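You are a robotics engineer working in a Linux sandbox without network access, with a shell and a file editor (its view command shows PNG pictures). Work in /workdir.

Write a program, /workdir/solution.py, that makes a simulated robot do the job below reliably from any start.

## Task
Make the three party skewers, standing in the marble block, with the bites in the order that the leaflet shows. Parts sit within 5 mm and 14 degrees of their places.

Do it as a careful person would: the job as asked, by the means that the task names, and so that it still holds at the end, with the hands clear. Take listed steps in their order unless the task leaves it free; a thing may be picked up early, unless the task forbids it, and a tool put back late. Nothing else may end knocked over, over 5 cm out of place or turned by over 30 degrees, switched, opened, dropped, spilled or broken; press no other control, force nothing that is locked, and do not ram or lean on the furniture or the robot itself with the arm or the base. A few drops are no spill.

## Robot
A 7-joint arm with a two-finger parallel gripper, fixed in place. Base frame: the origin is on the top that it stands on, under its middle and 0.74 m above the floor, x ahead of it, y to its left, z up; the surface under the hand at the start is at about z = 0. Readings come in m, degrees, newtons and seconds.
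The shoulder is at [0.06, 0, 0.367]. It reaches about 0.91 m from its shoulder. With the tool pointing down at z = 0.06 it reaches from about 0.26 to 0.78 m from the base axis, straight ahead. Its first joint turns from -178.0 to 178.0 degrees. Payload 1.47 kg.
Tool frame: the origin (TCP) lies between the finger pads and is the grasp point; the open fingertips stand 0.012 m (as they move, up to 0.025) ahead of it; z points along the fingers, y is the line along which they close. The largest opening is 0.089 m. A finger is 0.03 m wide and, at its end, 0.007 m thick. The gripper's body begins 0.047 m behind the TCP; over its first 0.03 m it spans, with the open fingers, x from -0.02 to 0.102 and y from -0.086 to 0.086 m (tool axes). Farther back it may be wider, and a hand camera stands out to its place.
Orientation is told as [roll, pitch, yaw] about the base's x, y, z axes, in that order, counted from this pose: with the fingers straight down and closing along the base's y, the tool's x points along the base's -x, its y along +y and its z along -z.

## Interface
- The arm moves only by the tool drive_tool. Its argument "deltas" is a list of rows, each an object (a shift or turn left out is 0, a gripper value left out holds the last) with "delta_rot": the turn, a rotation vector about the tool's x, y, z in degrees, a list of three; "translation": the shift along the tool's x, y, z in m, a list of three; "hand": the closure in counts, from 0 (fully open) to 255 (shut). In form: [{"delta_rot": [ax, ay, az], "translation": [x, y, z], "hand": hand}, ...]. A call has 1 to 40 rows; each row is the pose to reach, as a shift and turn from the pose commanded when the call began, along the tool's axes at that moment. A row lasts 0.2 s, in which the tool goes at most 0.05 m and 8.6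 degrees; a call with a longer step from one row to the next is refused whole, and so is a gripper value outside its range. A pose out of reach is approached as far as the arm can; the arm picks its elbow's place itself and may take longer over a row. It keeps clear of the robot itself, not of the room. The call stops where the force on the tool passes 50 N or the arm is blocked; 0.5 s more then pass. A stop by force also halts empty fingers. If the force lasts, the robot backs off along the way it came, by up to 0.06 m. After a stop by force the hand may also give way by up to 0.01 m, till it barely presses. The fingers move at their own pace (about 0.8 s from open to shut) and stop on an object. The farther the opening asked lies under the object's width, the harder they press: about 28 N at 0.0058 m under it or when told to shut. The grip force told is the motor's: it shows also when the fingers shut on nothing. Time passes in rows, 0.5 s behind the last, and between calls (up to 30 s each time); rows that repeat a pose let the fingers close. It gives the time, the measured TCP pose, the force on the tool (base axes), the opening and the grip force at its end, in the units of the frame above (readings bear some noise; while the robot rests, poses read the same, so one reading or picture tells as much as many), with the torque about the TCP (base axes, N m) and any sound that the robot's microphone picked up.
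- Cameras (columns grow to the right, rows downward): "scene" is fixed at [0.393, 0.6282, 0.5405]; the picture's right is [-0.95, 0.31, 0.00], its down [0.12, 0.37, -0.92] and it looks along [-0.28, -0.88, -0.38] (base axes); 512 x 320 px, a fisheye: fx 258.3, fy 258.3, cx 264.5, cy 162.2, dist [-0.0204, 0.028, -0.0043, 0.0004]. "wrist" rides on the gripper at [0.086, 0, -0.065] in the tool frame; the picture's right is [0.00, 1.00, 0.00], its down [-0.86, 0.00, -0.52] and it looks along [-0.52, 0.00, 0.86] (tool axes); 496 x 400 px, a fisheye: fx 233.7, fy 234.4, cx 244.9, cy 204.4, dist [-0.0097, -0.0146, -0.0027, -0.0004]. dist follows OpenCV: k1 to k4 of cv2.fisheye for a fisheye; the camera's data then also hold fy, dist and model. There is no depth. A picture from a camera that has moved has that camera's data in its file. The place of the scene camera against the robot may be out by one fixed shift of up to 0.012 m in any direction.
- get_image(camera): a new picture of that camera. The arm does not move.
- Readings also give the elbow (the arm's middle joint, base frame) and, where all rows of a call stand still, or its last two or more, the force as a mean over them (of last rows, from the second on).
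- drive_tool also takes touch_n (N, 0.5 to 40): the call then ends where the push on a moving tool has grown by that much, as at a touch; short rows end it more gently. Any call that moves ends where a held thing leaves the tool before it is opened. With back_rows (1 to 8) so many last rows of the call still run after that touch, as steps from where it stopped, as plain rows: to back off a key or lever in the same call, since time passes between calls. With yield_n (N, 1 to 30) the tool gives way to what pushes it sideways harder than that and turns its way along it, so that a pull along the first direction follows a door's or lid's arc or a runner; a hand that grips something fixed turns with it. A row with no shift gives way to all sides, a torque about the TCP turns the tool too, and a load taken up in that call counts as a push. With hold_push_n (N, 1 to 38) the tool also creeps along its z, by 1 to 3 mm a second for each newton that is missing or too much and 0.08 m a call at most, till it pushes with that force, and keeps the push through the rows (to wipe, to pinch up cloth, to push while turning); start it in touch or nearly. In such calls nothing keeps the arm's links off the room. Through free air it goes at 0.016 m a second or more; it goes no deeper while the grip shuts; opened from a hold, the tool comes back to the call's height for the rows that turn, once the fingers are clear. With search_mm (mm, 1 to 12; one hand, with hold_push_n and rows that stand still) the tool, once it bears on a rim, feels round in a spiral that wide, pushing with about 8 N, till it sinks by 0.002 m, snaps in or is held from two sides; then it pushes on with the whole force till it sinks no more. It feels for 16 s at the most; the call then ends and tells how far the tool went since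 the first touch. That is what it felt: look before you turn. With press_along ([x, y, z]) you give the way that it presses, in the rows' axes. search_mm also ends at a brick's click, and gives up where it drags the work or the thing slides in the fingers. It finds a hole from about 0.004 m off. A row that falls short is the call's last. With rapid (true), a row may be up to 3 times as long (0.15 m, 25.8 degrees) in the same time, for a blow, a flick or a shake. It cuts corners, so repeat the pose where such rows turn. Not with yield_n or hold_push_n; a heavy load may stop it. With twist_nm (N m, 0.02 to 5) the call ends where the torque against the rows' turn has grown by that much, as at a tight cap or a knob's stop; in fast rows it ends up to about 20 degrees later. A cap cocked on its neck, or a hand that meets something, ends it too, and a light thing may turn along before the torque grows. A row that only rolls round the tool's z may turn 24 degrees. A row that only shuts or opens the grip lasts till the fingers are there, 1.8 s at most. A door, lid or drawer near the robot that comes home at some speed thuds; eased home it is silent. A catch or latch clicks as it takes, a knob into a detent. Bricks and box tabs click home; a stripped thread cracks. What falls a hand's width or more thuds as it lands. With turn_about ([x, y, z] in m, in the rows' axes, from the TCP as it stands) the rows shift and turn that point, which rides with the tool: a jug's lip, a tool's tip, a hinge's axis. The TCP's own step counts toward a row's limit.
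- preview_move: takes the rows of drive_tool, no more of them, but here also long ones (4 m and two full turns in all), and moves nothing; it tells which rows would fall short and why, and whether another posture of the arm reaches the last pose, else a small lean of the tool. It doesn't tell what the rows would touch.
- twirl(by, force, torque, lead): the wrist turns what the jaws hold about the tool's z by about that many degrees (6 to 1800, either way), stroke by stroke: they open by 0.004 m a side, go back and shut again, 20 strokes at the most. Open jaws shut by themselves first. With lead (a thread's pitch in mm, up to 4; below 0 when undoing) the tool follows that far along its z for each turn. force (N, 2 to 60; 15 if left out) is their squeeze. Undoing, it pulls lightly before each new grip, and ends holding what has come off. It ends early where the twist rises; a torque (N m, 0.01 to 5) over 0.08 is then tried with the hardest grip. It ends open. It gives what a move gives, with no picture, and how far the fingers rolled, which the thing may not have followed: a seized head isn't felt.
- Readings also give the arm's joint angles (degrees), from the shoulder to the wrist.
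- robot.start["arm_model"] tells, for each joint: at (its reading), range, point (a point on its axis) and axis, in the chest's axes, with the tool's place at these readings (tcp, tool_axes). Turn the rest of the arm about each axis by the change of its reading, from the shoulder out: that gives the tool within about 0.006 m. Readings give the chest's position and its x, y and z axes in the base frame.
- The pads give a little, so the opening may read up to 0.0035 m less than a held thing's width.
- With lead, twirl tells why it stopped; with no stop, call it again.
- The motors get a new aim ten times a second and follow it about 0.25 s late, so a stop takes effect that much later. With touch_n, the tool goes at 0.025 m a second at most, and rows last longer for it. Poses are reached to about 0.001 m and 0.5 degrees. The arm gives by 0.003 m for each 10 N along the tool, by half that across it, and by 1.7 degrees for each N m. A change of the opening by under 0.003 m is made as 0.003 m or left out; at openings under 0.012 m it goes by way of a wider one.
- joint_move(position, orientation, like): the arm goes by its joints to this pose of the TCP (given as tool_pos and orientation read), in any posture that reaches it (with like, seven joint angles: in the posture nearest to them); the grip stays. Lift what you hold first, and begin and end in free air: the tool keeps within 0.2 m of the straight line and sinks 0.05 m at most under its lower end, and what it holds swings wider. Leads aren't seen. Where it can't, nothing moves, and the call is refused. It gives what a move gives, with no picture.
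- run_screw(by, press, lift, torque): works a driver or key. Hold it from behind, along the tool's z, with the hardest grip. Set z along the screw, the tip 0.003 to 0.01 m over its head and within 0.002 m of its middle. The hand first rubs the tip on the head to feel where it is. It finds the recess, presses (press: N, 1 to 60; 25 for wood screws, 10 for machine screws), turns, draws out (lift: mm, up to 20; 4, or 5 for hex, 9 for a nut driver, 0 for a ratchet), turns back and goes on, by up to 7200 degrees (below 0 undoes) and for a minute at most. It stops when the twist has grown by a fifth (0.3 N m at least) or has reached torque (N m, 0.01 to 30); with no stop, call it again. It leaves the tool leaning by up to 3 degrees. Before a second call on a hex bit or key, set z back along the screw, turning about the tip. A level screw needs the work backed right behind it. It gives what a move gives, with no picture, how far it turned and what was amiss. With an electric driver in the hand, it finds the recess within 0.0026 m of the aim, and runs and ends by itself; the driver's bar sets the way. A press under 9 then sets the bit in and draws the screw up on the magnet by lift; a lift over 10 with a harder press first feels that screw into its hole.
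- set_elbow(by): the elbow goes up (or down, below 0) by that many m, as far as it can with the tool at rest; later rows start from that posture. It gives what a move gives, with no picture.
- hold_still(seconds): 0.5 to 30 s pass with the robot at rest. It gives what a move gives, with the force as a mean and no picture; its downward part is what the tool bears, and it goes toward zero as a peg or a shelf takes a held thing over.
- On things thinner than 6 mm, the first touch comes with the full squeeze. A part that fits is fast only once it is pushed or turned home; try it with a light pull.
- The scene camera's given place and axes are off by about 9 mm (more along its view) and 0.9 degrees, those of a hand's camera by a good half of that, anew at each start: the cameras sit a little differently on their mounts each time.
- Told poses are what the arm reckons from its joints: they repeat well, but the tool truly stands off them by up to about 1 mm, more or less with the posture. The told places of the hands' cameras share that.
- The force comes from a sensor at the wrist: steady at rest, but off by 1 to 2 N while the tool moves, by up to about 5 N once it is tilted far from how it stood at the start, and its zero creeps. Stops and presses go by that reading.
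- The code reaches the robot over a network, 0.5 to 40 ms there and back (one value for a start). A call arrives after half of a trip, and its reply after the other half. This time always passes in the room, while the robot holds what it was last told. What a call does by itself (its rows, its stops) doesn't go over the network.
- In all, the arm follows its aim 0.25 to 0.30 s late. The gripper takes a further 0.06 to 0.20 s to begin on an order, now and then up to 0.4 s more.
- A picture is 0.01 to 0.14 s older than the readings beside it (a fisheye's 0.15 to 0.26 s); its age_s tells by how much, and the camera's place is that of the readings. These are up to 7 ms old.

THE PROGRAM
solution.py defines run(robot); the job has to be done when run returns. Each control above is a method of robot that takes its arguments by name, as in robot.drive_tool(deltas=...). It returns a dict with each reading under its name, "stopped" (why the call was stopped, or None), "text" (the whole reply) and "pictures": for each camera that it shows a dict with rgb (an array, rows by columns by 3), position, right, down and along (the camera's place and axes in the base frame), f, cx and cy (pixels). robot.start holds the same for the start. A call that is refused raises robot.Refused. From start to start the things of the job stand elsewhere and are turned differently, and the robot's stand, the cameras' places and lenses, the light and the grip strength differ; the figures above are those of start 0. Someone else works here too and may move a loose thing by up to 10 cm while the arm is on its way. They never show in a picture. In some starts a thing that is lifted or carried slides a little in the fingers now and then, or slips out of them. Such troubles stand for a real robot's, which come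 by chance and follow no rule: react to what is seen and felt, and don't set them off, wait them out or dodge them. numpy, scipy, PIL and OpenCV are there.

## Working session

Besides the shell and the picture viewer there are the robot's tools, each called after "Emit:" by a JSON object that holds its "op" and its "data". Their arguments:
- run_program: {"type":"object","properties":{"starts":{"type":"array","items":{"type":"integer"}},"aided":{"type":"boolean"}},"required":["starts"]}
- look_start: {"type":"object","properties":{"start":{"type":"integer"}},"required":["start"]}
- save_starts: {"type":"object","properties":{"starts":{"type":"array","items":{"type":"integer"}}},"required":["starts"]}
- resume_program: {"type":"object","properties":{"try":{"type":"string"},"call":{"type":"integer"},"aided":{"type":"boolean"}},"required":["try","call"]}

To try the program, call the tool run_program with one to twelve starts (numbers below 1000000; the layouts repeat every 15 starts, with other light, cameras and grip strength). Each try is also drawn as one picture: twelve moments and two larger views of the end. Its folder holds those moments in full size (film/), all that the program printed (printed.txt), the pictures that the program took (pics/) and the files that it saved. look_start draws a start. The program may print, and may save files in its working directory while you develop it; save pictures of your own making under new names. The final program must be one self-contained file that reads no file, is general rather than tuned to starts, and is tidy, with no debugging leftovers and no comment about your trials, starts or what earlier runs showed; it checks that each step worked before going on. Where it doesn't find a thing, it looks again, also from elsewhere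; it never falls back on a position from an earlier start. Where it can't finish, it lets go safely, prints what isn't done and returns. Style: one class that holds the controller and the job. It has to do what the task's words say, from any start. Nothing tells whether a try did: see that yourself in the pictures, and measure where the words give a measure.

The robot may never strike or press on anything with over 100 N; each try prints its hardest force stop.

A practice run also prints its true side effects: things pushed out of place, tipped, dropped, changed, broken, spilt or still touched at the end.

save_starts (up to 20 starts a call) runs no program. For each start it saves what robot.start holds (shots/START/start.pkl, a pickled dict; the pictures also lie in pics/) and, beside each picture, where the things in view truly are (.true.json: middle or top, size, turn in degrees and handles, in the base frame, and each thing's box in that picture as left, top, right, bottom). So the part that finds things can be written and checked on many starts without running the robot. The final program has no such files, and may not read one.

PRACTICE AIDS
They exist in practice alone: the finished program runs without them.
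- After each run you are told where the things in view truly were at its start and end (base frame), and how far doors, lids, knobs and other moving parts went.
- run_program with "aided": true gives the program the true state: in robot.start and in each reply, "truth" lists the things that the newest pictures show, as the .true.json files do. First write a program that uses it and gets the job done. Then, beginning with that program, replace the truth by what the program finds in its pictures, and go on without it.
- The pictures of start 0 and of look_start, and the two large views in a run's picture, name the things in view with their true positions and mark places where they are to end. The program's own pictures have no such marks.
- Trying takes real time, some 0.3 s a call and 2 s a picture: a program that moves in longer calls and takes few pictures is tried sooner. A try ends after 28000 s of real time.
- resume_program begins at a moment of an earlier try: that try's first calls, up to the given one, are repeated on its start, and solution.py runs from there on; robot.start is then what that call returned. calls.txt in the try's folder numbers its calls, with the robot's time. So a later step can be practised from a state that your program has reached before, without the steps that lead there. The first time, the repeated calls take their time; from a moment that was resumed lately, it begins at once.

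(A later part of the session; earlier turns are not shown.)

```bash
cd /workdir/dev && cat p1.py
```

```text
# Pictures

def project(view, points):
    local = (points - view.eye) @ view.axes
    radius = length(local[..., :2]) + 1e-9
    angle = np.arctan2(radius, local[..., 2])
    bent = angle * np.polyval(view.lens, np.minimum(angle, 1.3) ** 2)
    return local[..., :2] * (bent / radius)[..., None] * view.focus + view.middle


def make_view(picture, mount, hand):
    """A picture with its camera's place, put right by `mount`, and a mask of what the spheres of `hand` leave free."""
    told = Rotation.from_matrix(np.array([picture["right"], picture["down"], picture["along"]]).T)
    view = Record(eye=picture["position"] + told.apply(mount[:3]), axes=(told * Rotation.from_rotvec(mount[3:])).as_matrix(),
                  focus=np.array([picture["f"], picture["fy"]]), middle=np.array([picture["cx"], picture["cy"]]),
                  lens=[*picture["dist"][::-1], 1], rgb=np.float32(picture["rgb"]))
    height, width = view.rgb.shape[:2]
    view.free = np.zeros((height, width), np.float32)
    cv2.circle(view.free, (width // 2, height // 2), width // 2 - 10, 1, -1)
    view.free[height * 7 // 8:] = 0
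    for pixel, sphere in zip(project(view, hand[:, :3]), hand):
        cv2.circle(view.free, np.int32(pixel).tolist(), int(2 + view.focus[0] * sphere[3] / length(sphere[:3] - view.eye)), 0, -1)
    view.edges = [edge_map(view.rgb, blur) for blur in (1.3, 0.5)]
    return view


def edge_map(rgb, blur):
    """Products of the picture's slopes, at twice its size, from which the contrast across any line follows."""
    grey = rgb.mean(2)
    vivid = cv2.resize(2 * rgb - grey[..., None], None, fx=2, fy=2, interpolation=cv2.INTER_CUBIC)
    vivid = cv2.GaussianBlur(vivid, (0, 0), 2 * blur)
    right, down = (cv2.Scharr(vivid, -1, dx, 1 - dx) * (0.5 + blur) / 16 for dx in (1, 0))
    light = cv2.resize(cv2.GaussianBlur(grey, (0, 0), 4), None, fx=2, fy=2) + 30
    return np.dstack([(right ** 2).sum(2), (down ** 2).sum(2), (right * down).sum(2)]) / light[..., None] ** 2


def sample(image, pixels):
    flat = np.float32(pixels).reshape(-1, pixels.shape[-2], 2)
    return cv2.remap(image, flat, None, cv2.INTER_LINEAR).reshape(pixels.shape[:-1] + image.shape[2:])


def tint(rgb):
    """Redness, yellowness and brightness on scales that the light only shifts."""
    red, green, blue = np.moveaxis(np.log(rgb + 4), -1, 0)
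    return np.stack([red - green, green - blue, green], -1)


def patch(centre, axes, half, step):
    """A grid of points on the plane of the first two axes."""
    across, along = (np.arange(-round(h / step), round(h / step) + 1) * step for h in half)
    return centre + across[None, :, None] * axes[:, 0] + along[:, None, None] * axes[:, 1]


def circle(radius, height=0.0, count=24):
    return compass(np.arange(count) * 360 / count) * radius + UP * height


def shape(kind, standing=False):
    """The convex parts of a thing as points, and its sharp rims with the way each faces, in its own axes."""
    corners = np.array([[1, 1, 0], [-1, 1, 0], [-1, -1, 0], [1, -1, 0]])
    if kind == "block":
        top = corners * BLOCK_HALF + UP * BLOCK_TOP
        holes = [(circle(HOLE_RADIUS, BLOCK_TOP) + AHEAD * HOLE_PITCH * slot, UP) for slot in (-1, 0, 1)]
        return [np.vstack([top, top * FLAT])], [(top, UP)] + holes
    if kind == "tray":
        return [corners * TRAY_HALF + UP * TRAY_RIM], []
    if kind == "holder":
        top = corners * HOLDER_HALF + UP * HOLDER_TOP
        return [np.vstack([top, top * FLAT + UP * TRAY_FLOOR])], [(top, UP)]
    if kind == "leaflet":
        return [(corners + LEFT) * LEAFLET_HALF @ turn(AHEAD, LEAFLET_SLOPE).T], []
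    if kind == "pick":
        guard, sunk = GUARD_TOP - PICK_LENGTH / 2, (HOLDER_TOP - TRAY_FLOOR) * standing
        parts = [(0.002, guard, 0.06), (0.009, guard - 0.002, guard), (0.006, sunk - PICK_LENGTH / 2, guard)]
        return [np.vstack([circle(radius, low), circle(radius, high)]) for radius, low, high in parts], []
    radius, half = np.array(SIZES[kind]) / 2
    if kind in ROUND:
        levels = np.sin(np.linspace(-1.1, 1.1, 9))
        rings = [circle(radius * np.sqrt(1 - level ** 2), half * level / levels[-1]) for level in levels]
    else:
        rings = [(corners * radius if kind == "cheddar" else circle(radius)) + UP * z for z in (-half, half)]
    bore = BORES[kind] / 2
    rims = [(circle(bore, half), UP), (circle(bore, -half), -UP)] + ([] if kind in ROUND else [(rings[0], -UP), (rings[1], UP)])
    return [np.vstack(rings)], rims


def outline(view, thing):
    """Points along the edges that a thing shows, and the pixel and the way across the edge at each."""
    parts, rims = shape(thing.kind, upright(thing))
    loops = []
    for part in parts:
        points = thing.centre + part @ thing.frame.T
        local = (points - view.eye) @ view.axes
        loops.append(points[cv2.convexHull(np.float32(local[:, :2] / np.maximum(local[:, 2:], 0.01)), returnPoints=False)[:, 0]])
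    for rim, facing in rims:
        points = thing.centre + rim @ thing.frame.T
        sight = view.eye - points.mean(0)
        if sight @ thing.frame @ facing > 0.15 * length(sight):
            loops.append(points)
    points, ahead = [], []
    for loop in loops:
        loop = np.vstack([loop, loop[:1]])
        run = np.r_[0, np.cumsum(length(np.diff(project(view, loop), axis=0)))]
        stations = np.linspace(0, run[-1], int(np.clip(run[-1] / 2, 12, 90)), endpoint=False)
        for found, shift in ((points, 0), (ahead, 0.2)):
            found.append(np.stack([np.interp(stations + shift, run, column) for column in loop.T], 1))
    points = np.vstack(points)
    pixels = project(view, points)
    across = (project(view, np.vstack(ahead)) - pixels) @ [[0, 1], [-1, 0]]
    shown = sample(view.free, pixels) > 0.5
    return points[shown], pixels[shown], (across / (length(across)[:, None] + 1e-9))[shown]


def clarity(edges, pixels, across):
    """From 0 to 1, how clear an edge runs through each pixel at right angles to `across`."""
    xx, yy, xy = np.moveaxis(sample(edges, 2 * pixels + 0.5), -1, 0)
    cos, sin = np.moveaxis(np.float32(across), -1, 0)
    power = np.abs(xx * cos ** 2 + yy * sin ** 2 + 2 * xy * cos * sin)
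    contrast = np.maximum(np.sqrt(power) - 1.5 * np.sqrt(np.abs(xx + yy - power)) - 0.01, 0)
    return contrast / (contrast + 0.06)


def fit(views, thing, leeway, pull=0.01):
    """The thing, shifted and turned within the rows of `leeway` to where its edges match the pictures best."""
    random, leeway = np.random.default_rng(0), np.array(leeway)
    found = altered(thing, support=0.0)
    leaders = np.zeros((1, len(leeway)))
    for spread, count, sharp, kept in ((1, 2500, 0, 10), (0.2, 800, 0, 3), (0.1, 500, 1, 1), (0.03, 300, 1, 1)):
        tries = np.resize(leaders, (count, len(leeway))) + spread * random.uniform(-1, 1, (count, len(leeway)))
        marks = []
        for view in views:
            points, pixels, across = outline(view, found)
            if len(points) > 10:
                nudges = leeway[:, None, :3] + np.cross(leeway[:, None, 3:], points - found.centre)
                effect = 100 * (project(view, points + 0.01 * nudges) - pixels)
                marks.append(clarity(view.edges[sharp], pixels + np.tensordot(tries - leaders[0], effect, 1), across))
        if not marks:
            break
        support = np.hstack(marks).mean(1)
        ranks = np.argsort(pull * (tries ** 2).sum(1) - support)
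        leaders, found.support = tries[ranks[:kept]], support[ranks[0]]
        found.centre = thing.centre + leaders[0] @ leeway[:, :3]
        found.frame = Rotation.from_rotvec(leaders[0] @ leeway[:, 3:]).as_matrix() @ thing.frame
    return found


def on_table(reach, swing=0.0, rise=0.0):
    """Leeway for a thing that may have been shifted over the table and turned on it."""
    rows = np.diag([reach, reach, rise, 0, 0, np.radians(swing)])
    return rows[rows.any(1)]


def any_way(thing, reach):
    """Leeway for a thing that may have been shifted and tilted in any direction."""
    tilts = thing.frame.T[:2] * reach / (0.07 if thing.kind == "pick" else 0.02)
    return np.block([[np.eye(3) * reach, np.zeros((3, 3))], [np.zeros((2, 3)), tilts]])


def leeway_of(thing, reach):
    return on_table(reach, 10 if thing.kind == "cheddar" else 0) if upright(thing) else any_way(thing, reach)


def find_block(view, around, reach):
    """The marble block: an oblong that is paler in colour than the table along both its sides."""
    step, guesses = 0.003, []
    grid = patch(around * FLAT + UP * BLOCK_TOP, np.eye(3), (reach + 0.11,) * 2, step)
    pixels = project(view, grid)
    free, colour = sample(view.free, pixels), tint(sample(view.rgb, pixels))
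    warmth = colour[..., :2].sum(2)
    veins = np.minimum(np.abs(colour[..., 2] - cv2.blur(colour[..., 2], (5, 5))), 0.1)
    offsets = patch(np.zeros(3), np.eye(3), (0.13, 0.13), step)
    for heading in range(0, 180, 5):
        along, across, _ = np.moveaxis(offsets @ turn(UP, heading), -1, 0)
        means = []
        for image, region in ((warmth, (np.abs(along) < 0.1) & (np.abs(across) < 0.034)),
                              (warmth, (np.abs(along) < 0.09) & (np.abs(across - 0.06) < 0.018)),
                              (warmth, (np.abs(along) < 0.09) & (np.abs(across + 0.06) < 0.018)),
                              (veins, (np.abs(along) < 0.1) & (np.abs(across) < 0.034))):
            seen = cv2.filter2D(free, -1, np.float32(region / region.sum()), borderType=cv2.BORDER_CONSTANT)
            total = cv2.filter2D(free * image, -1, np.float32(region / region.sum()), borderType=cv2.BORDER_CONSTANT)
            means.append(np.where(seen > 0.5, total / (seen + 1e-6), np.nan))
        score = np.nan_to_num(np.minimum(means[1], means[2]) - means[0] + 2 * means[3], nan=-1)
        guesses.append((score.max(), heading, grid.reshape(-1, 3)[score.argmax()] * FLAT))
    _, heading, centre = max(guesses, key=lambda guess: guess[0])
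    block = Record(kind="block", centre=centre, frame=turn(UP, heading))
    return fit([view], fit([view], block, on_table(0.03, 5)), on_table(0.008, 3, 0.012))


def solve_mount(views, sightings):
    """The camera's true place on the hand and the block's on the table, and how far each sighting is off them, in pixels."""
    marks = patch(UP * BLOCK_TOP, np.eye(3), (0.09, 0.03), 0.03).reshape(-1, 3)[::2]
    seen = np.array([project(view, block.centre + marks @ block.frame.T) for view, block in zip(views, sightings)])

    def misses(guess):
        points = guess[6:9] * FLAT + marks @ turn(UP, guess[8]).T
        return np.array([project(mounted(view, guess[:6]), points) for view in views]) - seen

    middling = sightings[len(sightings) // 2]
    guess = np.r_[np.zeros(6), middling.centre[:2], heading_of(middling.frame[:, 0])]
    for scale in (8, 1):
        guess = least_squares(lambda x: np.r_[misses(x).ravel(), x[:3] / 0.02, x[3:6] / 0.04], guess,
                              loss="cauchy", f_scale=scale, x_scale="jac").x
    return guess[:6], Record(kind="block", centre=guess[6:9] * FLAT, frame=turn(UP, guess[8])), length(misses(guess)).mean(1)


def mounted(view, mount):
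    return altered(view, eye=view.eye + view.axes @ mount[:3], axes=view.axes @ Rotation.from_rotvec(mount[3:]).as_matrix())




def read_recipe(view, leaflet):
    """How badly each order of four bites fits each skewer in the leaflet's drawing of the finished block."""
    step, face = 0.0005, leaflet.frame @ turn(AHEAD, LEAFLET_SLOPE)
    pixels = project(view, patch(leaflet.centre + face @ (LEAFLET_HALF * LEFT), face, LEAFLET_HALF[:2], step))
    free, ink = sample(view.free, pixels), sample(view.rgb, pixels)
    ink /= cv2.blur(cv2.morphologyEx(cv2.blur(ink, (9, 9)), cv2.MORPH_CLOSE, np.ones((101, 101))), (41, 41)) + 1
    right, up, _ = np.moveaxis(patch(np.zeros(3), np.eye(3), (0.05, 0.05), step), -1, 0)
    up = up + DRAWN_SLANT * right
    drawn = (np.abs(right) < 0.044) & (np.abs(up) < 0.011)
    around = (np.abs(right) < 0.05) & (np.abs(up) < 0.016) & ~drawn
    stacks = (np.abs(wrap(right, DRAWN_SCALE * HOLE_PITCH)) < 0.004) & (np.abs(right) < 0.04) & (np.abs(up - 0.027) < 0.015)
    dark, vivid = np.clip(1 - ink.max(2), 0, 0.7), np.ptp(ink, axis=2)
    means = [cv2.filter2D(image * free, -1, np.float32(region / region.sum()), borderType=cv2.BORDER_CONSTANT)
             for image, region in ((dark, drawn), (dark, around), (vivid, stacks), (1, stacks | drawn))]
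    score = (means[0] - means[1] + means[2]) * (means[3] > 0.99)
    row, column = np.unravel_index(score.argmax(), score.shape)
    heights = DRAWN_SCALE * np.array([[SIZES[kind][1] for kind in order] for order in ORDERS]) + 0.0004
    levels = (heights.cumsum(1)[..., None] - heights[..., None] * [0.35, 0.5, 0.65]).reshape(len(ORDERS), -1)
    printed = np.repeat([[PRINTED[kind] for kind in order] for order in ORDERS], 3, 1)
    ink, costs = cv2.blur(ink, (11, 1)), []
    for offset in np.array([-1, 0, 1]) * DRAWN_SCALE * HOLE_PITCH:
        rows = row + (0.0112 + levels - DRAWN_SLANT * offset) / step + np.arange(-2, 3)[:, None, None]
        seen = sample(ink, np.stack([np.full_like(rows, column + offset / step), rows], -1))
        costs.append(length(np.sqrt(seen) - np.sqrt(printed)).mean(2).min(0))
    return np.array(costs) if score.max() > 0.55 else None


def best_recipe(costs):
    """The three orders that fit best and use every kind of bite twice, and by how much they beat the next."""
    fits = []
    for picks in product(*costs.argsort(1)[:, :25]):
        orders = [ORDERS[k] for k in picks]
        if sorted(sum(orders, ())) == sorted(2 * list(PRINTED)):
            fits.append((costs[range(3), picks].sum(), orders))
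    fits = sorted(fits) + [(costs.min(1).sum() + 0.1, None)] * 2
    return fits[0][1], fits[1][0] - fits[0][0]


def find_trays(view, block):
    """The trays near the block, oblongs bluer than the table round it, and their colour, which serves as white."""
    step, trays = 0.006, []
    grid = patch(block.centre + UP * TRAY_RIM, np.eye(3), (0.55, 0.55), step)
    pixels = project(view, grid)
    free, colour = sample(view.free, pixels), tint(sample(view.rgb, pixels))
    beside = (np.abs((grid - block.centre) @ block.frame) < BLOCK_HALF + [0.03, 0.08, 1]).all(2)
    colour -= np.median(colour[beside & (free > 0.5)], 0)
    blue = free * (np.clip(2.2 - length(colour[..., :2] - TRAY_TINT) / 0.1, 0, 1) * (colour[..., 2] > -0.5) - 0.4)
    offsets, scores = patch(np.zeros(3), np.eye(3), (0.21, 0.21), step), []
    for heading in range(0, 180, 6):
        beyond = (np.abs(offsets @ turn(UP, heading)) - TRAY_HALF)[..., :2].max(2)
        inside, ring = beyond < 0, (beyond > 0) & (beyond < 0.025)
        scores.append(cv2.filter2D(blue, -1, np.float32(inside / inside.sum() - ring / ring.sum()), borderType=cv2.BORDER_CONSTANT))
    scores = np.array(scores)
    for _ in range(2):
        heading, row, column = np.unravel_index(scores.argmax(), scores.shape)
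        tray = Record(kind="tray", centre=grid[row, column] - UP * TRAY_RIM, frame=turn(UP, 6 * heading))
        tray = fit([view], fit([view], tray, on_table(0.02, 5)), on_table(0.006, 2, 0.008))
        inner = project(view, patch(tray.centre, tray.frame, TRAY_HALF[:2] * 0.9, 0.01))
        shown = sample(view.free, inner) > 0.5
        if scores.max() > 0.35 and tray.support > 0.45 and shown.mean() > 0.65:
            tray.centre, tray.colour = tray.centre * FLAT, np.median(tint(sample(view.rgb, inner))[shown], 0)
            trays.append(tray)
        scores[:, length(grid - grid[row, column]) < 0.25] = -1
    return trays


def colour_misfit(view, centre, white):
    """For each kind of bite, how unlike it the spot round `centre` is in hue, depth of colour and paleness."""
    spot = project(view, centre + np.vstack([circle(radius) for radius in (0.005, 0.007, 0.009)]))
    ring = project(view, centre + circle(0.028))
    light = np.median(sample(view.rgb, ring)[:, 1]) + 4
    red, green, blue = ((sample(view.rgb, spot) + 4) / light / np.exp([white[0], 0, -white[1]])).T ** 2.2
    chroma = np.array([np.percentile(red - green, 65), np.percentile(green - blue, 65)])
    seen = np.array([heading_of(chroma), np.log(length(chroma) + 0.01), np.median(blue)])
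    misfits = {kind: length((seen - [hue, np.log(depth), pale]) / [8, 0.3, 0.25]) for kind, (hue, depth, pale) in COLOURS.items()}
    hue, depth, pale = CUCUMBER_RIND
    misfits["cucumber"] = min(misfits["cucumber"], length((seen - [hue, np.log(depth), pale]) / [16, 0.4, 0.06]))
    return misfits


def find_spots(view, reach):
    """Places on the table where something of a bite's size differs in colour from all that is round it."""
    step, sight = 0.002, view.axes[:, 2]
    grid = patch(view.eye + sight * (0.016 - view.eye[2]) / sight[2], np.eye(3), (reach, reach), step)
    pixels = project(view, grid)
    free, colour = sample(view.free, pixels), tint(sample(view.rgb, pixels)) * np.float32([2, 2, 0.8])
    free *= length(grid - view.eye) < 1.6 * view.eye[2]
    inner, outer = cv2.GaussianBlur(colour, (0, 0), 0.005 / step), cv2.GaussianBlur(colour, (0, 0), 0.003 / step)
    contrast = np.sort([length(inner - np.roll(outer, np.int32(np.round(shift[:2] / step)), (0, 1))) for shift in circle(0.024, count=10)], 0)[1]
    contrast = cv2.GaussianBlur(contrast, (0, 0), 1.5) * cv2.erode(free, np.ones((9, 9)))
    peaks = (contrast > 0.13) & (contrast == cv2.dilate(contrast, np.ones((15, 15))))
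    return grid[peaks]


def bore_shade(views, bite, bores):
    """For many directions of a bite's bore, how much darker its mouth looks in the pictures than the food round it."""
    frames, shade = leaning(bores), 0.0
    for view in views:
        facing = bores @ (view.eye - bite.centre) / length(view.eye - bite.centre)
        mouths = bite.centre + bores * np.sign(facing)[:, None] * SIZES[bite.kind][1] / 2
        inner, outer = (project(view, mouths[:, None] + circle(radius, count=12) @ frames.swapaxes(1, 2)) for radius in (0.0015, 0.006))
        dark, light = (np.log(sample(view.rgb, ring)[..., :2].max(2) + 4) for ring in (inner, outer))
        weight = np.clip(np.abs(facing) / 0.3 - 1, 0, 1) * sample(view.free, inner).min(1)
        shade = shade + weight * np.tanh(2 * (np.percentile(light, 30, axis=1) - dark.mean(1)))
    return shade


def find_attitude(views, bite):
    """A bite that may have tipped over, with the attitude that pictures from several sides show."""
    for reach in (0.008, 0.003):
        bite = fit(views, bite, on_table(reach, 0, reach))
    bores = np.concatenate([turn(UP, np.arange(0, 360, 8)) @ turn(LEFT, lean) @ UP for lean in range(2, 100, 8)])
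    shades, frames, guesses = bore_shade(views, bite, bores), [bite.frame], []
    for _ in range(3):
        frames.append(leaning(bores[shades.argmax()]))
        shades[np.abs(bores @ frames[-1][:, 2]) > 0.9] = -np.inf
    for frame in frames:
        guess = altered(bite, frame=frame)
        for reach in (0.004, 0.002):
            guess = fit(views, guess, any_way(guess, reach))
        guess.shade = bore_shade(views, guess, guess.frame[None, :, 2])[0]
        guesses.append(guess)
    return max(guesses, key=lambda guess: guess.support + 0.2 * guess.shade)


def ridge(left, middle, right):
    """From 0 to 1, how much a colour stands out from those on both sides of it."""
    left, right = (middle - left) * np.float32([1.5, 1.5, 1]), (middle - right) * np.float32([1.5, 1.5, 1])
    strength = np.maximum(np.sqrt(np.maximum((left * right).sum(-1), 0)) - length(left - right) / 4 - 0.03, 0)
    return strength / (strength + 0.08)


def find_streaks(view, grid, screens):
    """Thin straight streaks of about a pick's length over a square grid, each as its middle and direction."""
    pixels, size, streaks = project(view, grid), len(grid), []
    hidden = distance_from(screens, grid[::6, ::6] + (view.eye - grid[::6, ::6]) * np.linspace(0, 0.6, 12)[:, None, None, None]).min(0) < 0.004
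    flat = np.dstack([tint(sample(view.rgb, pixels)), sample(view.free, pixels) * cv2.resize(np.float32(~hidden), (size, size))])
    for heading in range(0, 180, 4):
        spin = cv2.getRotationMatrix2D((size // 2, size // 2), heading, 1)
        turned = cv2.blur(cv2.warpAffine(flat, spin, (size, size)), (7, 1))
        sides = [np.roll(turned, shift, 0) for shift in (-4, 0, 4)]
        line = cv2.blur(ridge(*(side[..., :3] for side in sides)) * sides[0][..., 3] * sides[2][..., 3], (45, 1))
        line -= 0.7 * cv2.dilate(np.maximum(np.roll(line, 80, 1), np.roll(line, -80, 1)), np.ones((5, 1)))
        for row, column in np.argwhere((line > 0.15) & (line == cv2.dilate(line, np.ones((15, 41))))):
            offset = np.array([column - size // 2, row - size // 2, 0]) * length(grid[0, 1] - grid[0, 0])
            streaks.append((line[row, column], grid[size // 2, size // 2] + turn(UP, heading) @ offset, compass(heading)))
    kept = []
    for _, middle, along in sorted(streaks, key=lambda streak: -streak[0]):
        if len(kept) < 12 and all(length(middle - other) > 0.02 for other, _ in kept):
            kept.append((middle, along))
    return kept


def pick_support(views, feet, rods, white):
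    """For many picks, given by their handles' ends and directions, how clearly the pictures show rod and brown handle."""
    marks = []
    for start, end, radius in ((0.05, 0.135, 0.002), (0.004, 0.034, 0.006)):
        points = feet[:, None] + rods[:, None] * np.linspace(start, end, 10)[:, None]
        total, count = 0.0, 0.0
        for view in views:
            side, distance = np.cross(rods, feet - view.eye)[:, None], length(points - view.eye)
            shift = side * ((radius + 0.01 * distance) / length(side))[..., None]
            pixels = [project(view, points + shift * k) for k in (-1, 0, 1)]
            colours = [tint(sample(view.rgb, spot)) - white for spot in pixels]
            brown = np.clip((colours[1][..., 0] - 0.2) / 0.15, 0, 1)
            shown = sample(view.free, pixels[1]) * (length(side) > 0.25 * distance)
            total = total + (shown * (brown * (0.3 + ridge(*colours)) if marks else (1 - brown / 2) * ridge(*colours))).sum(1)
            count = count + shown.sum(1)
        marks.append(total / np.maximum(count, 15))
    return marks[0] * marks[1]


def floor_height(floors, points):
    """How high the top lies that a thing at each of these points would rest on."""
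    return np.max([np.zeros(points.shape[:-1])] + [floor[1][2] * (distance_from([floor], points * FLAT) <= 0) for floor in floors], 0)


def find_pick(views, around, white, floors, sockets, screens):
    """The likeliest pick that stands, leans or lies round a place, clear of the screens."""
    feet = patch(around * FLAT, np.eye(3), (0.2, 0.2), 0.0025).reshape(-1, 3)
    feet = feet[length((feet[:, None] - sockets) * FLAT).min(1) > 0.008]
    feet = np.vstack([feet + UP * floor_height(floors, feet)[:, None], sockets])
    groups = [(feet, np.tile(UP, (len(feet), 1)))]
    for view in views:
        for middle, along in find_streaks(view, patch(around * FLAT + UP * 0.012, np.eye(3), (0.27, 0.27), 0.0015), screens):
            sights = middle + along * np.arange(-0.13, 0.13, 0.004)[:, None] - view.eye
            feet = view.eye + sights * ((floor_height(floors, view.eye + sights) + 0.006 - view.eye[2]) / sights[:, 2])[:, None]
            upward = np.cross(along, np.cross(view.eye - middle, along))
            rises = np.sin(np.radians([-5, 0, 5, 11, 18, 26, 34, 43]))[:, None] * upward / upward[2]
            rods = np.concatenate([rises + way * along * np.sqrt(np.maximum(1 - length(rises) ** 2, 0))[:, None] for way in (1, -1)])
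            groups.append((np.repeat(feet, len(rods), 0), np.tile(rods / length(rods)[:, None], (len(feet), 1))))
    guesses = []
    for feet, rods in groups:
        centres = feet + rods * PICK_LENGTH / 2
        apart = distance_from(screens, centres + rods * np.array([-0.02, 0.02, 0.06])[:, None, None]).max(0) > 0.006
        marks = pick_support(views, feet, rods, white) * apart
        best = marks.argmax()
        floor = feet[best, 2] if rods[best, 2] == 1 else floor_height(floors, centres[best])
        guesses.append(Record(kind="pick", centre=centres[best], frame=leaning(rods[best]), floor=floor, likeness=marks[best]))
    guesses = sorted(guesses, key=lambda pick: -pick.likeness)[:4]
    guesses = [fit(views, pick, leeway_of(pick, 0.005)) for pick in guesses]
    return max(guesses, key=lambda pick: pick.support + pick.likeness)


def find_holder(views, trays):
    """The picks' holder: the brownest strip that runs across a tray."""
    guesses = []
    for view, tray in product(views, trays):
        grid = patch(tray.centre + UP * HOLDER_TOP, tray.frame, (HOLDER_HALF[0], TRAY_HALF[1] - 0.02), 0.002)
        pixels = project(view, grid)
        brown = sample(view.free, pixels) * (tint(sample(view.rgb, pixels)) - tray.colour)[..., :2].min(2).clip(0, 0.4)
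        strips = np.convolve(brown.mean(1), np.ones(15) / 15, "same")
        guesses.append((strips.max(), grid[strips.argmax()].mean(0) * FLAT, tray.frame))
    _, centre, frame = max(guesses, key=lambda guess: guess[0])
    return fit(views, Record(kind="holder", centre=centre, frame=frame), on_table(0.012, 3))
```

```bash
cd /workdir/dev && cat p2.py
```

```text
class Setback(Exception):
    """A step did not work out; the job looks again and takes it up anew."""


class SkewerMaker:
    def __init__(self, robot):
        self.robot = robot
        model, chest = robot.start["arm_model"], np.array(robot.start["chest position"])
        self.joint_axes = np.array(model["axis"]) / length(model["axis"])[:, None]
        self.joint_points = np.array(model["point"]) + chest
        self.joint_zero, self.joint_range = np.array(model["at"]), np.array(model["range"])
        self.zero_tcp = np.array(model["tcp"]) + chest
        self.zero_axes = Rotation.from_matrix(np.array(model["tool_axes"]).T).as_matrix()
        self.shoulder = self.joint_points[0]
        self.read(robot.start)
        self.aim, self.aim_axes = self.tcp, self.axes
        self.random, self.attempt = np.random.default_rng(0), 0
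        self.mount, self.white, self.recipe = np.zeros(6), None, None
        self.block = self.leaflet = self.holder = self.held = self.last_contact = self.let_go_at = None
        self.trays, self.loose, self.keep_out, self.ruled_out = [], [], [], []
        self.skewers = [[], [], []]

    # The room

    def hole(self, slot):
        return self.block.centre + self.block.frame[:, 0] * HOLE_PITCH * (slot - 1)

    def stack_top(self, slot):
        return HOLE_FLOOR + GUARD_TOP + sum(SIZES[kind][1] for kind in self.skewers[slot][1:])

    def seat(self, kind, slot):
        """Where the middle of the next thing for a slot is to end."""
        return self.hole(slot) + UP * ((HOLE_FLOOR if kind == "pick" else self.stack_top(slot)) + SIZES[kind][1] / 2)

    def sockets(self):
        """Where the foot of a pick is that stands in the holder or in a free hole of the block."""
        found = [self.holder.centre + self.holder.frame[:, 0] * HOLDER_PITCH * socket + UP * TRAY_FLOOR for socket in (-1, 0, 1)]
        return np.array(found + [self.hole(slot) + UP * HOLE_FLOOR for slot in range(3) if not self.skewers[slot]])

    def floors(self):
        """Boxes whose tops things can lie on, the highest first."""
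        parts = [(self.block, BLOCK_HALF, BLOCK_TOP), (self.holder, HOLDER_HALF, HOLDER_TOP)]
        parts += [(tray, TRAY_HALF, TRAY_FLOOR) for tray in self.trays]
        return [box(part.centre * FLAT, half * FLAT + UP * top, part.frame) for part, half, top in parts if part]

    def rims(self):
        return [box(tray.centre + tray.frame @ (side * way * (TRAY_HALF - 0.004)), TRAY_HALF * (1 - way) + 0.004 * way + UP * TRAY_RIM, tray.frame)
                for tray in self.trays for way in (AHEAD, LEFT) for side in (1, -1)]

    def fixtures(self):
        """Boxes round the robot's stand, the leaflet, the walls and the shelf; an unplaced shelf may be on any side."""
        found = [box([0, 0.0345, 0.085], [0.138, 0.173, 0.017]), box([0, 0.02, 0.035], [0.12, 0.14, 0.04]),
                 box([-0.105, 0.167, 0.5], [0.035, 0.035, 0.5]), box(self.shoulder * [1, 1, 0.7], [0.058, 0.058, 0.18])]
        if self.leaflet:
            foot, flat = self.leaflet.centre, self.leaflet.frame
            slope = flat @ turn(AHEAD, LEAFLET_SLOPE)
            found += [box(foot + slope @ [0, 0.15, -0.025], [0.215, 0.16, 0.03], slope),
                      box(foot + flat @ [0, 0.15, 0.1], [0.22, 0.06, 0.1], flat),
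                      box(foot + flat @ [0, 1.19, 0], [3, 1, 2], flat),
                      box(foot + flat @ [1.66, 0, 0], [1, 3, 2], flat),
                      box(foot + flat @ [0, 0.85, 1.2], [3, 1, 0.5], flat)]
        else:
            found += [box(compass(side) * 1.25 + UP * 1.2, [1, 3, 0.5], turn(UP, side)) for side in range(0, 360, 90)]
        return found

    def skewer_boxes(self, skip=None):
        return [box(self.hole(slot), [half, half, top], self.block.frame)
                for slot in range(3) if self.skewers[slot] and slot is not skip
                for half, top in ((0.004, PICK_TIP), (0.015, self.stack_top(slot)))]

    def obstacles(self, skip=None):
        """Boxes round all that stands in the room but `skip`, a thing or a slot."""
        found = self.fixtures() + self.rims() + self.keep_out + self.skewer_boxes(skip)
        found += [floor for floor in self.floors() if floor[1][2] > TRAY_FLOOR]
        return found + [bounds(thing) for thing in self.loose if thing is not skip]

    # Kinematics and planning

    def forward(self, joints):
        axes, shift = np.tile(np.eye(3), (len(joints), 1, 1)), np.zeros((len(joints), 3))
        points, pivots = [], []
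        for j in range(7):
            points.append(axes @ self.joint_points[j] + shift)
            pivots.append(axes @ self.joint_axes[j])
            axes = axes @ turn(self.joint_axes[j], joints[:, j] - self.joint_zero[j])
            shift = points[-1] - axes @ self.joint_points[j]
        return axes @ self.zero_tcp + shift, axes @ self.zero_axes, np.stack(points, 1), np.stack(pivots, 1)

    def inverse(self, tcp, axes, joints=None):
        """Joint angles for many poses at once, elbow up, and whether each pose is reached."""
        steps = 10
        if joints is None:
            bearing = heading_of(tcp - 0.25 * axes[:, :, 2] - self.shoulder)
            joints, steps = np.tile([0.0, 20, 0, 120, 0, 50, 0], (len(tcp), 1)), 24
            joints[:, 0] = bearing
            joints[:, 6] = wrap(bearing - heading_of(axes[:, :, 1]) - 90)
        for left in range(steps, 0, -1):
            now, now_axes, points, pivots = self.forward(joints)
            error = np.c_[tcp - now, 0.1 * np.cross(now_axes, axes, axis=1).sum(2)]
            effect = np.concatenate([np.cross(pivots, now[:, None] - points), 0.2 * pivots], 2)
            solve = effect @ np.linalg.inv(effect.swapaxes(1, 2) @ effect + 2e-5 * np.eye(6))
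            change = -0.3 * (left > 10) * np.radians(joints) * (np.arange(7) == 2)
            change += np.einsum("nij,nj->ni", solve, error - np.einsum("nij,ni->nj", effect, change))
            change /= np.maximum(1, np.abs(change).max(1) / 0.3)[:, None]
            joints = np.clip(joints + np.degrees(change), *self.joint_range.T)
        return joints, length(error) < 3e-4

    def clearance(self, joints, spheres, obstacles, fingers_low=False):
        """Least distance of the hand and forearm from the table and the obstacles, for many postures."""
        tcp, axes, points, _ = self.forward(joints)
        forearm = [points[:, 3] + (points[:, 4] - points[:, 3]) * part for part in (0, 0.35, 0.7, 1)]
        centres = np.concatenate([tcp[:, None] + spheres[:, :3] @ axes.swapaxes(1, 2), np.stack(forearm, 1)], 1)
        radii = np.r_[spheres[:, 3], 0.05, 0.055, 0.055, 0.05]
        over_table = np.where(fingers_low & (radii < 0.012), 1.0, centres[..., 2] - TRAY_RIM)
        return (np.minimum(over_table, distance_from(obstacles, centres)) - radii).min(1)

    def rate(self, tcp, axes, rise, spheres, skip=None):
        """Cost (infinite if unfit) and upper posture of straight strokes that end at the given poses."""
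        upper, reached = self.inverse(tcp + rise, axes)
        cost, joints, obstacles = np.where(reached, 0.0, np.inf), upper.copy(), self.obstacles(skip)
        for part in (1, 0.8, 0.6, 0.4, 0.2, 0) if np.any(rise) else (0,):
            alive = np.isfinite(cost)
            if not alive.any():
                break
            joints[alive], reached = self.inverse((tcp + rise * part)[alive], axes[alive], joints[alive])
            posture = joints[alive]
            margin = np.minimum(posture - self.joint_range[:, 0], self.joint_range[:, 1] - posture).min(1)
            gap = self.clearance(posture, spheres, obstacles, fingers_low=np.any(rise))
            strain = (np.maximum(25 - margin, 0) / 10) ** 2 + (np.maximum(0.025 - gap, 0) / 0.01) ** 2
            strain += (posture[:, 4] / 80) ** 2 + (posture[:, 2] / 20) ** 2 + (np.maximum(55 - posture[:, 3], 0) / 20) ** 2
            possible = reached & (margin > 6) & (posture[:, 3] > 25) & (gap > (0.003 if np.any(rise) else 0.015))
            cost[alive] = np.maximum(cost[alive], np.where(possible, strain, np.inf))
        return cost + max(self.attempt - 1, 0) * self.random.uniform(0, 2, len(cost)), upper

    def grip_point(self, thing, axes, across):
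        """Where the thing's middle is to sit in the hand, in tool axes: as deep as the table lets the fingers go."""
        rise = axes[2]
        if thing.kind == "pick" and thing.frame[2, 2] > 0.7:
            return np.array([0, 0, 0.014]) - axes.T @ thing.frame[:, 2] * 0.042
        if across is None:
            across = -0.007 * np.clip(rise[0] / 0.5, -1, 1) if upright(thing) else 0.0
        room = thing.centre[2] - thing.floor - 0.0018 - FINGER_HALF_WIDTH * abs(rise[0]) - across * rise[0]
        return np.array([across, 0, max(FINGERTIP + room / rise[2], 0.016)])

    def plan_place(self, kind, slot, grip, tilt):
        """Best attitude and posture for bringing a held thing down at a slot, and how low it can be led."""
        swings = np.arange(0, 360, 90 if kind == "cheddar" else 15)
        axes = self.block.frame @ attitude(swings, tilt)
        low, height = self.seat(kind, slot)[2], SIZES[kind][1]
        if kind != "pick" and abs(grip[0] + (grip[2] - PALM) * np.tan(np.radians(tilt))) < 0.03:
            low = max(low, PICK_TIP - (grip[2] - PALM - 0.006) / np.cos(np.radians(tilt)))
        top = (BLOCK_TOP if kind == "pick" else PICK_TIP) + 0.024 + height / 2
        for low in np.linspace(low, low if kind == "pick" else max(low, PICK_TIP - height), 3):
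            cost, joints = self.rate(self.hole(slot) + UP * low - axes @ grip, axes, UP * (top - low),
                                     hand_spheres(SIZES[kind][0] + 0.012), slot)
            if cost.min() < 12:
                break
        cost += np.abs(wrap(swings - 90, 180)) / 20
        best = cost.argmin()
        return Record(cost=cost[best], axes=axes[best], joints=joints[best], low=low)

    def grasp(self, thing, axes, across):
        """A way of holding a thing: its tilt in the hand (None if it lies askew), and what that costs (infinite if it slips)."""
        kind, (tilt, twist) = thing.kind, seating(thing, axes)
        grasp = Record(axes=axes, grip=self.grip_point(thing, axes, across), squeeze=SQUEEZES[kind], tilt=None, cost=DETOUR + 10)
        if twist < {"cheddar": 31, "pick": 8, "tomato": 8, "mozzarella": 8}.get(kind, 16):
            tilts = PICK_TILTS if kind == "pick" else BITE_TILTS
            grasp.tilt, grasp.cost = tilt, twist / 2 + np.interp(tilt, list(tilts), list(tilts.values()), DETOUR, DETOUR)
        elif twist > 67 and kind != "pick":
            grasp.squeeze = SIZES[kind][1] - 0.0028
        elif twist > 53 or kind not in ("tomato", "mozzarella"):
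            grasp.cost = np.inf
        if grasp.grip[2] > FINGERTIP + 0.0005 and kind != "pick":
            grasp.cost = np.inf
        return grasp

    def plan_grasp(self, thing, slot):
        """The best way to take a thing, or None; one that does not lead straight to the slot counts as a detour."""
        kind, best, places = thing.kind, Record(cost=np.inf), {}
        headings = heading_of(thing.frame[:, 1]) + np.arange(0, 360, 15)
        for (across, room, penalty), lean in product(((None, 0.014, 0), (0, 0.009, 9), (0.007, 0.009, 12), (-0.007, 0.009, 12)), GRASP_LEANS):
            grasps = [self.grasp(thing, axes, across) for axes in attitude(headings, lean)]
            grasps = [grasp for grasp in grasps if grasp.cost + penalty + 2 < best.cost]
            if not grasps:
                continue
            opening = room + (0.01 if kind == "pick" else SIZES[kind][0])
            axes, tcp = np.array([grasp.axes for grasp in grasps]), np.array([thing.centre - grasp.axes @ grasp.grip for grasp in grasps])
            strains, postures = self.rate(tcp, axes, -0.06 * axes[:, :, 2], hand_spheres(opening), thing)
            for grasp, strain, joints in zip(grasps, strains, postures):
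                if np.isfinite(strain) and grasp.cost < DETOUR:
                    key = (grasp.tilt, across)
                    place = places[key] = places.get(key) or self.plan_place(kind, slot, grasp.grip, grasp.tilt)
                    grasp.cost += min(place.cost + np.abs(joints - place.joints).max() / 150, DETOUR)
                if grasp.cost + strain + penalty < best.cost:
                    best = altered(grasp, cost=grasp.cost + strain + penalty, joints=joints, opening=opening, rise=-0.06 * grasp.axes[:, 2])
        return best if np.isfinite(best.cost) else None

    def plan_set_down(self):
        """Where and how to put the held thing down in the open, on a tray and upright if that can be done, or None."""
        held = self.held
        spots = [patch(tray.centre, tray.frame, (0.06, 0.09), 0.03) for tray in self.trays]
        spots.append(patch(self.block.centre - 0.11 * self.leaflet.frame[:, 1], self.leaflet.frame, (0.09, 0.03), 0.03))
        spots = np.vstack([spot.reshape(-1, 3) for spot in spots])
        spots[:, 2] = floor_height(self.floors(), spots)
        space = distance_from(self.obstacles(), spots + UP * 0.01)
        awkward = np.abs(length((spots - self.shoulder) * FLAT) - 0.42) * 20 + 200 * np.maximum(0.055 - space, 0) + 3 * (spots[:, 2] == 0)
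        spots, headings = spots[awkward.argsort()[:8]], np.arange(0, 360, 15)
        poses = [turn(UP, headings) @ held.taken_with]
        if held.tilt is not None:
            leans = [held.tilt] if held.kind == "pick" else np.clip(held.tilt, [-50, -38], [50, 38])
            poses = [attitude(headings, lean) for lean in leans] + poses
        for axes in poses:
            frame, fingers = axes[0] @ held.in_hand, hand_spheres(self.opening)
            height = max(-(np.vstack(shape(held.kind)[0]) @ frame[2]).min(),
                         0.001 - ((fingers[:, :3] - held.grip) @ axes[0, 2] - fingers[:, 3]).min())
            centres, axes = np.repeat(spots + UP * height, len(axes), 0), np.tile(axes, (len(spots), 1, 1))
            cost, joints = self.rate(centres - axes @ held.grip, axes, UP * 0.06, hand_spheres(self.opening + 0.014))
            best = (cost + np.arange(len(cost)) / 100).argmin()
            if cost[best] < 15:
                return Record(centre=centres[best], axes=axes[best], joints=joints[best])
        return None

    def load_spheres(self):
        """Spheres round the hand and what it holds, in tool axes."""
        spheres, held = hand_spheres(self.opening), self.held
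        if held is None:
            return spheres
        if held.kind == "pick":
            return np.vstack([spheres, [(*(held.grip + held.in_hand[:, 2] * h), 0.009) for h in np.arange(-0.061, 0.07, 0.015)]])
        return np.vstack([spheres, [*held.grip, SIZES[held.kind][0] / 2]])

    def route(self, goal):
        """Postures that lead to `goal` through free air, or None."""
        spheres, obstacles = self.load_spheres(), self.obstacles()
        ends = np.array([self.joints, goal])
        tcp, axes, _, _ = self.forward(ends)
        end_gaps = self.clearance(ends, spheres, obstacles)
        stops = [ends[0], ends[1]]
        for end in (0, 1):
            comfort = self.shoulder * FLAT + compass(heading_of(tcp[end] - self.shoulder)) * 0.38 + UP * tcp[end, 2]
            places = np.array([(1 - pull) * tcp[end] + pull * comfort + UP * min(lift, 0.35 - tcp[end, 2])
                               for lift, pull in ((0.05, 0), (0.1, 0), (0.16, 0), (0.03, 0.3), (0.1, 0.3), (0.16, 0.5), (0.25, 1))])
            joints, reached = self.inverse(places, np.tile(axes[end], (len(places), 1, 1)), np.tile(ends[end], (len(places), 1)))
            stops += list(joints[reached])
        between = np.linspace(*ends, 5)[1:-1]
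        places, poses, _, _ = self.forward(between)
        joints, reached = self.inverse(places * FLAT + np.linspace(*tcp, 5)[1:-1] * UP, poses, between)
        stops += list(joints[reached])
        middle = ends.mean(0) * [1, 0, 0, 0, 0, 0, 1]
        stops += [middle + [0, lean, 0, bend, 0, 180 + lean - bend, 0] for lean, bend in ((5, 140), (-10, 130), (-5, 115))]
        stops = np.array(stops)
        effort = np.abs(stops[:, None] - stops).max(2) + 20
        checked = set()
        while True:
            way = self.cheapest(effort)
            legs = [leg for leg in zip(way, way[1:]) if leg not in checked] if way else []
            if not legs:
                return way and list(stops[way[1:]])
            for a, b in legs:
                path = np.linspace(stops[a], stops[b], int(np.abs(stops[b] - stops[a]).max() / 1.5) + 2)
                places = self.forward(path)[0]
                wanted = np.min([gap - 0.002 + 0.1 * length(places - end) for gap, end in zip(end_gaps, tcp)], 0)
                gaps = self.clearance(path, spheres, obstacles)
                lack = (np.minimum(wanted, 0.025) - gaps).max()
                unfit = lack > 0.012 or gaps.min() < min(0.006, end_gaps.min() - 0.002)
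                effort[a, b] += np.inf if unfit else 2e4 * max(lack, 0)
                checked.add((a, b))

    @staticmethod
    def cheapest(effort):
        """The cheapest chain of stops from stop 0 to stop 1."""
        _, before = dijkstra(effort, indices=0, return_predecessors=True)
        way = [1]
        while before[way[0]] >= 0:
            way.insert(0, before[way[0]])
        return way if way[0] == 0 else None

    # Motion

    def read(self, reply):
        self.stopped = reply.get("stopped")
        self.tcp = np.array(reply["tool_pos"])
        self.axes = Rotation.from_euler("xyz", reply["orientation"], degrees=True).as_matrix() @ TOOL_DOWN
        self.joints = np.array(reply["joint angles"])
        self.opening, self.grip_force = reply["grip_width"], reply["gripper_force"]

    def release(self):
        """Note that the held thing leaves the hand here."""
        self.last_contact = self.let_go_at = self.tcp + self.axes @ self.held.grip
        self.held, self.ruled_out = None, []

    def feel_grip(self):
        """Raise a setback if the fingers have closed to where the held thing should keep them from."""
        held = self.held
        if held and (self.opening < 0.002 or self.opening < held.squeeze + 0.0007 and self.grip_force < 1):
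            self.release()
            if held.kind == "pick":
                self.keep_out = [box(self.last_contact * FLAT, [0.08, 0.08, BLOCK_TOP + PICK_LENGTH])]
            raise Setback(f"the {held.kind} is not in the fingers")

    def false_alarm(self):
        """Whether the last move was stopped for a lost load that is still there."""
        if not self.stopped or "left the tool" not in self.stopped:
            return False
        self.aim, self.aim_axes = self.tcp, self.axes
        self.read(self.robot.hold_still(seconds=1.0))
        self.feel_grip()
        return True

    def drive(self, tcp, axes=None, step=0.02, **stops):
        """Move along a straight line and tell whether the end was reached."""
        axes = self.aim_axes if axes is None else axes
        for _ in range(4):
            shift = self.aim_axes.T @ (tcp - self.aim)
            spin = Rotation.from_matrix(self.aim_axes.T @ axes).as_rotvec(degrees=True)
            count = int(np.clip(np.ceil(max(length(shift) / step, length(spin) / 6)), 1, 39))
            rows = [{"translation": (shift * k / count).tolist(), "delta_rot": (spin * k / count).tolist()}
                    for k in range(1, count + 1)]
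            self.read(self.robot.drive_tool(deltas=rows + rows[-1:], **stops))
            if not self.false_alarm():
                break
        arrived = not self.stopped and length(self.tcp - tcp) < 0.004
        part = 1 if arrived else np.clip((self.tcp - self.aim) @ (tcp - self.aim) / (shift @ shift + 1e-12), 0, 1)
        self.aim = self.aim + part * (tcp - self.aim)
        self.aim_axes = self.aim_axes @ Rotation.from_rotvec(part * spin, degrees=True).as_matrix()
        if length(self.aim - self.tcp) > 0.004:
            self.aim, self.aim_axes = self.tcp, self.axes
        self.feel_grip()
        return arrived

    def set_opening(self, width):
        counts = int(np.clip(round(255 * (1 - width / FULL_OPENING)), 0, 255))
        self.read(self.robot.drive_tool(deltas=[{"hand": counts}]))

    def swing(self, joints):
        """One leg by the joints; a leg that the robot refuses is done in shorter parts."""
        (tcp,), (axes,), _, _ = self.forward(joints[None])
        orientation = Rotation.from_matrix(axes @ TOOL_DOWN).as_euler("xyz", degrees=True)
        try:
            for _ in range(4):
                self.read(self.robot.joint_move(position=tcp.tolist(), orientation=orientation.tolist(), like=joints.tolist()))
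                if not self.false_alarm():
                    break
        except self.robot.Refused:
            if np.abs(joints - self.joints).max() > 30:
                self.swing((self.joints + joints) / 2)
                self.swing(joints)
            elif not self.drive(tcp, axes):
                raise Setback("the arm does not get there")
            return
        if self.stopped or length(self.tcp - tcp) > 0.01:
            self.aim, self.aim_axes = self.tcp, self.axes
            raise Setback(self.stopped or "the arm fell short")
        self.aim, self.aim_axes = tcp, axes
        self.feel_grip()

    def travel(self, goal):
        """Go to a posture round all that is known to stand in the way."""
        stops = self.route(goal)
        if not stops:
            raise Setback("there is no free way")
        for joints in stops:
            self.swing(joints)
```

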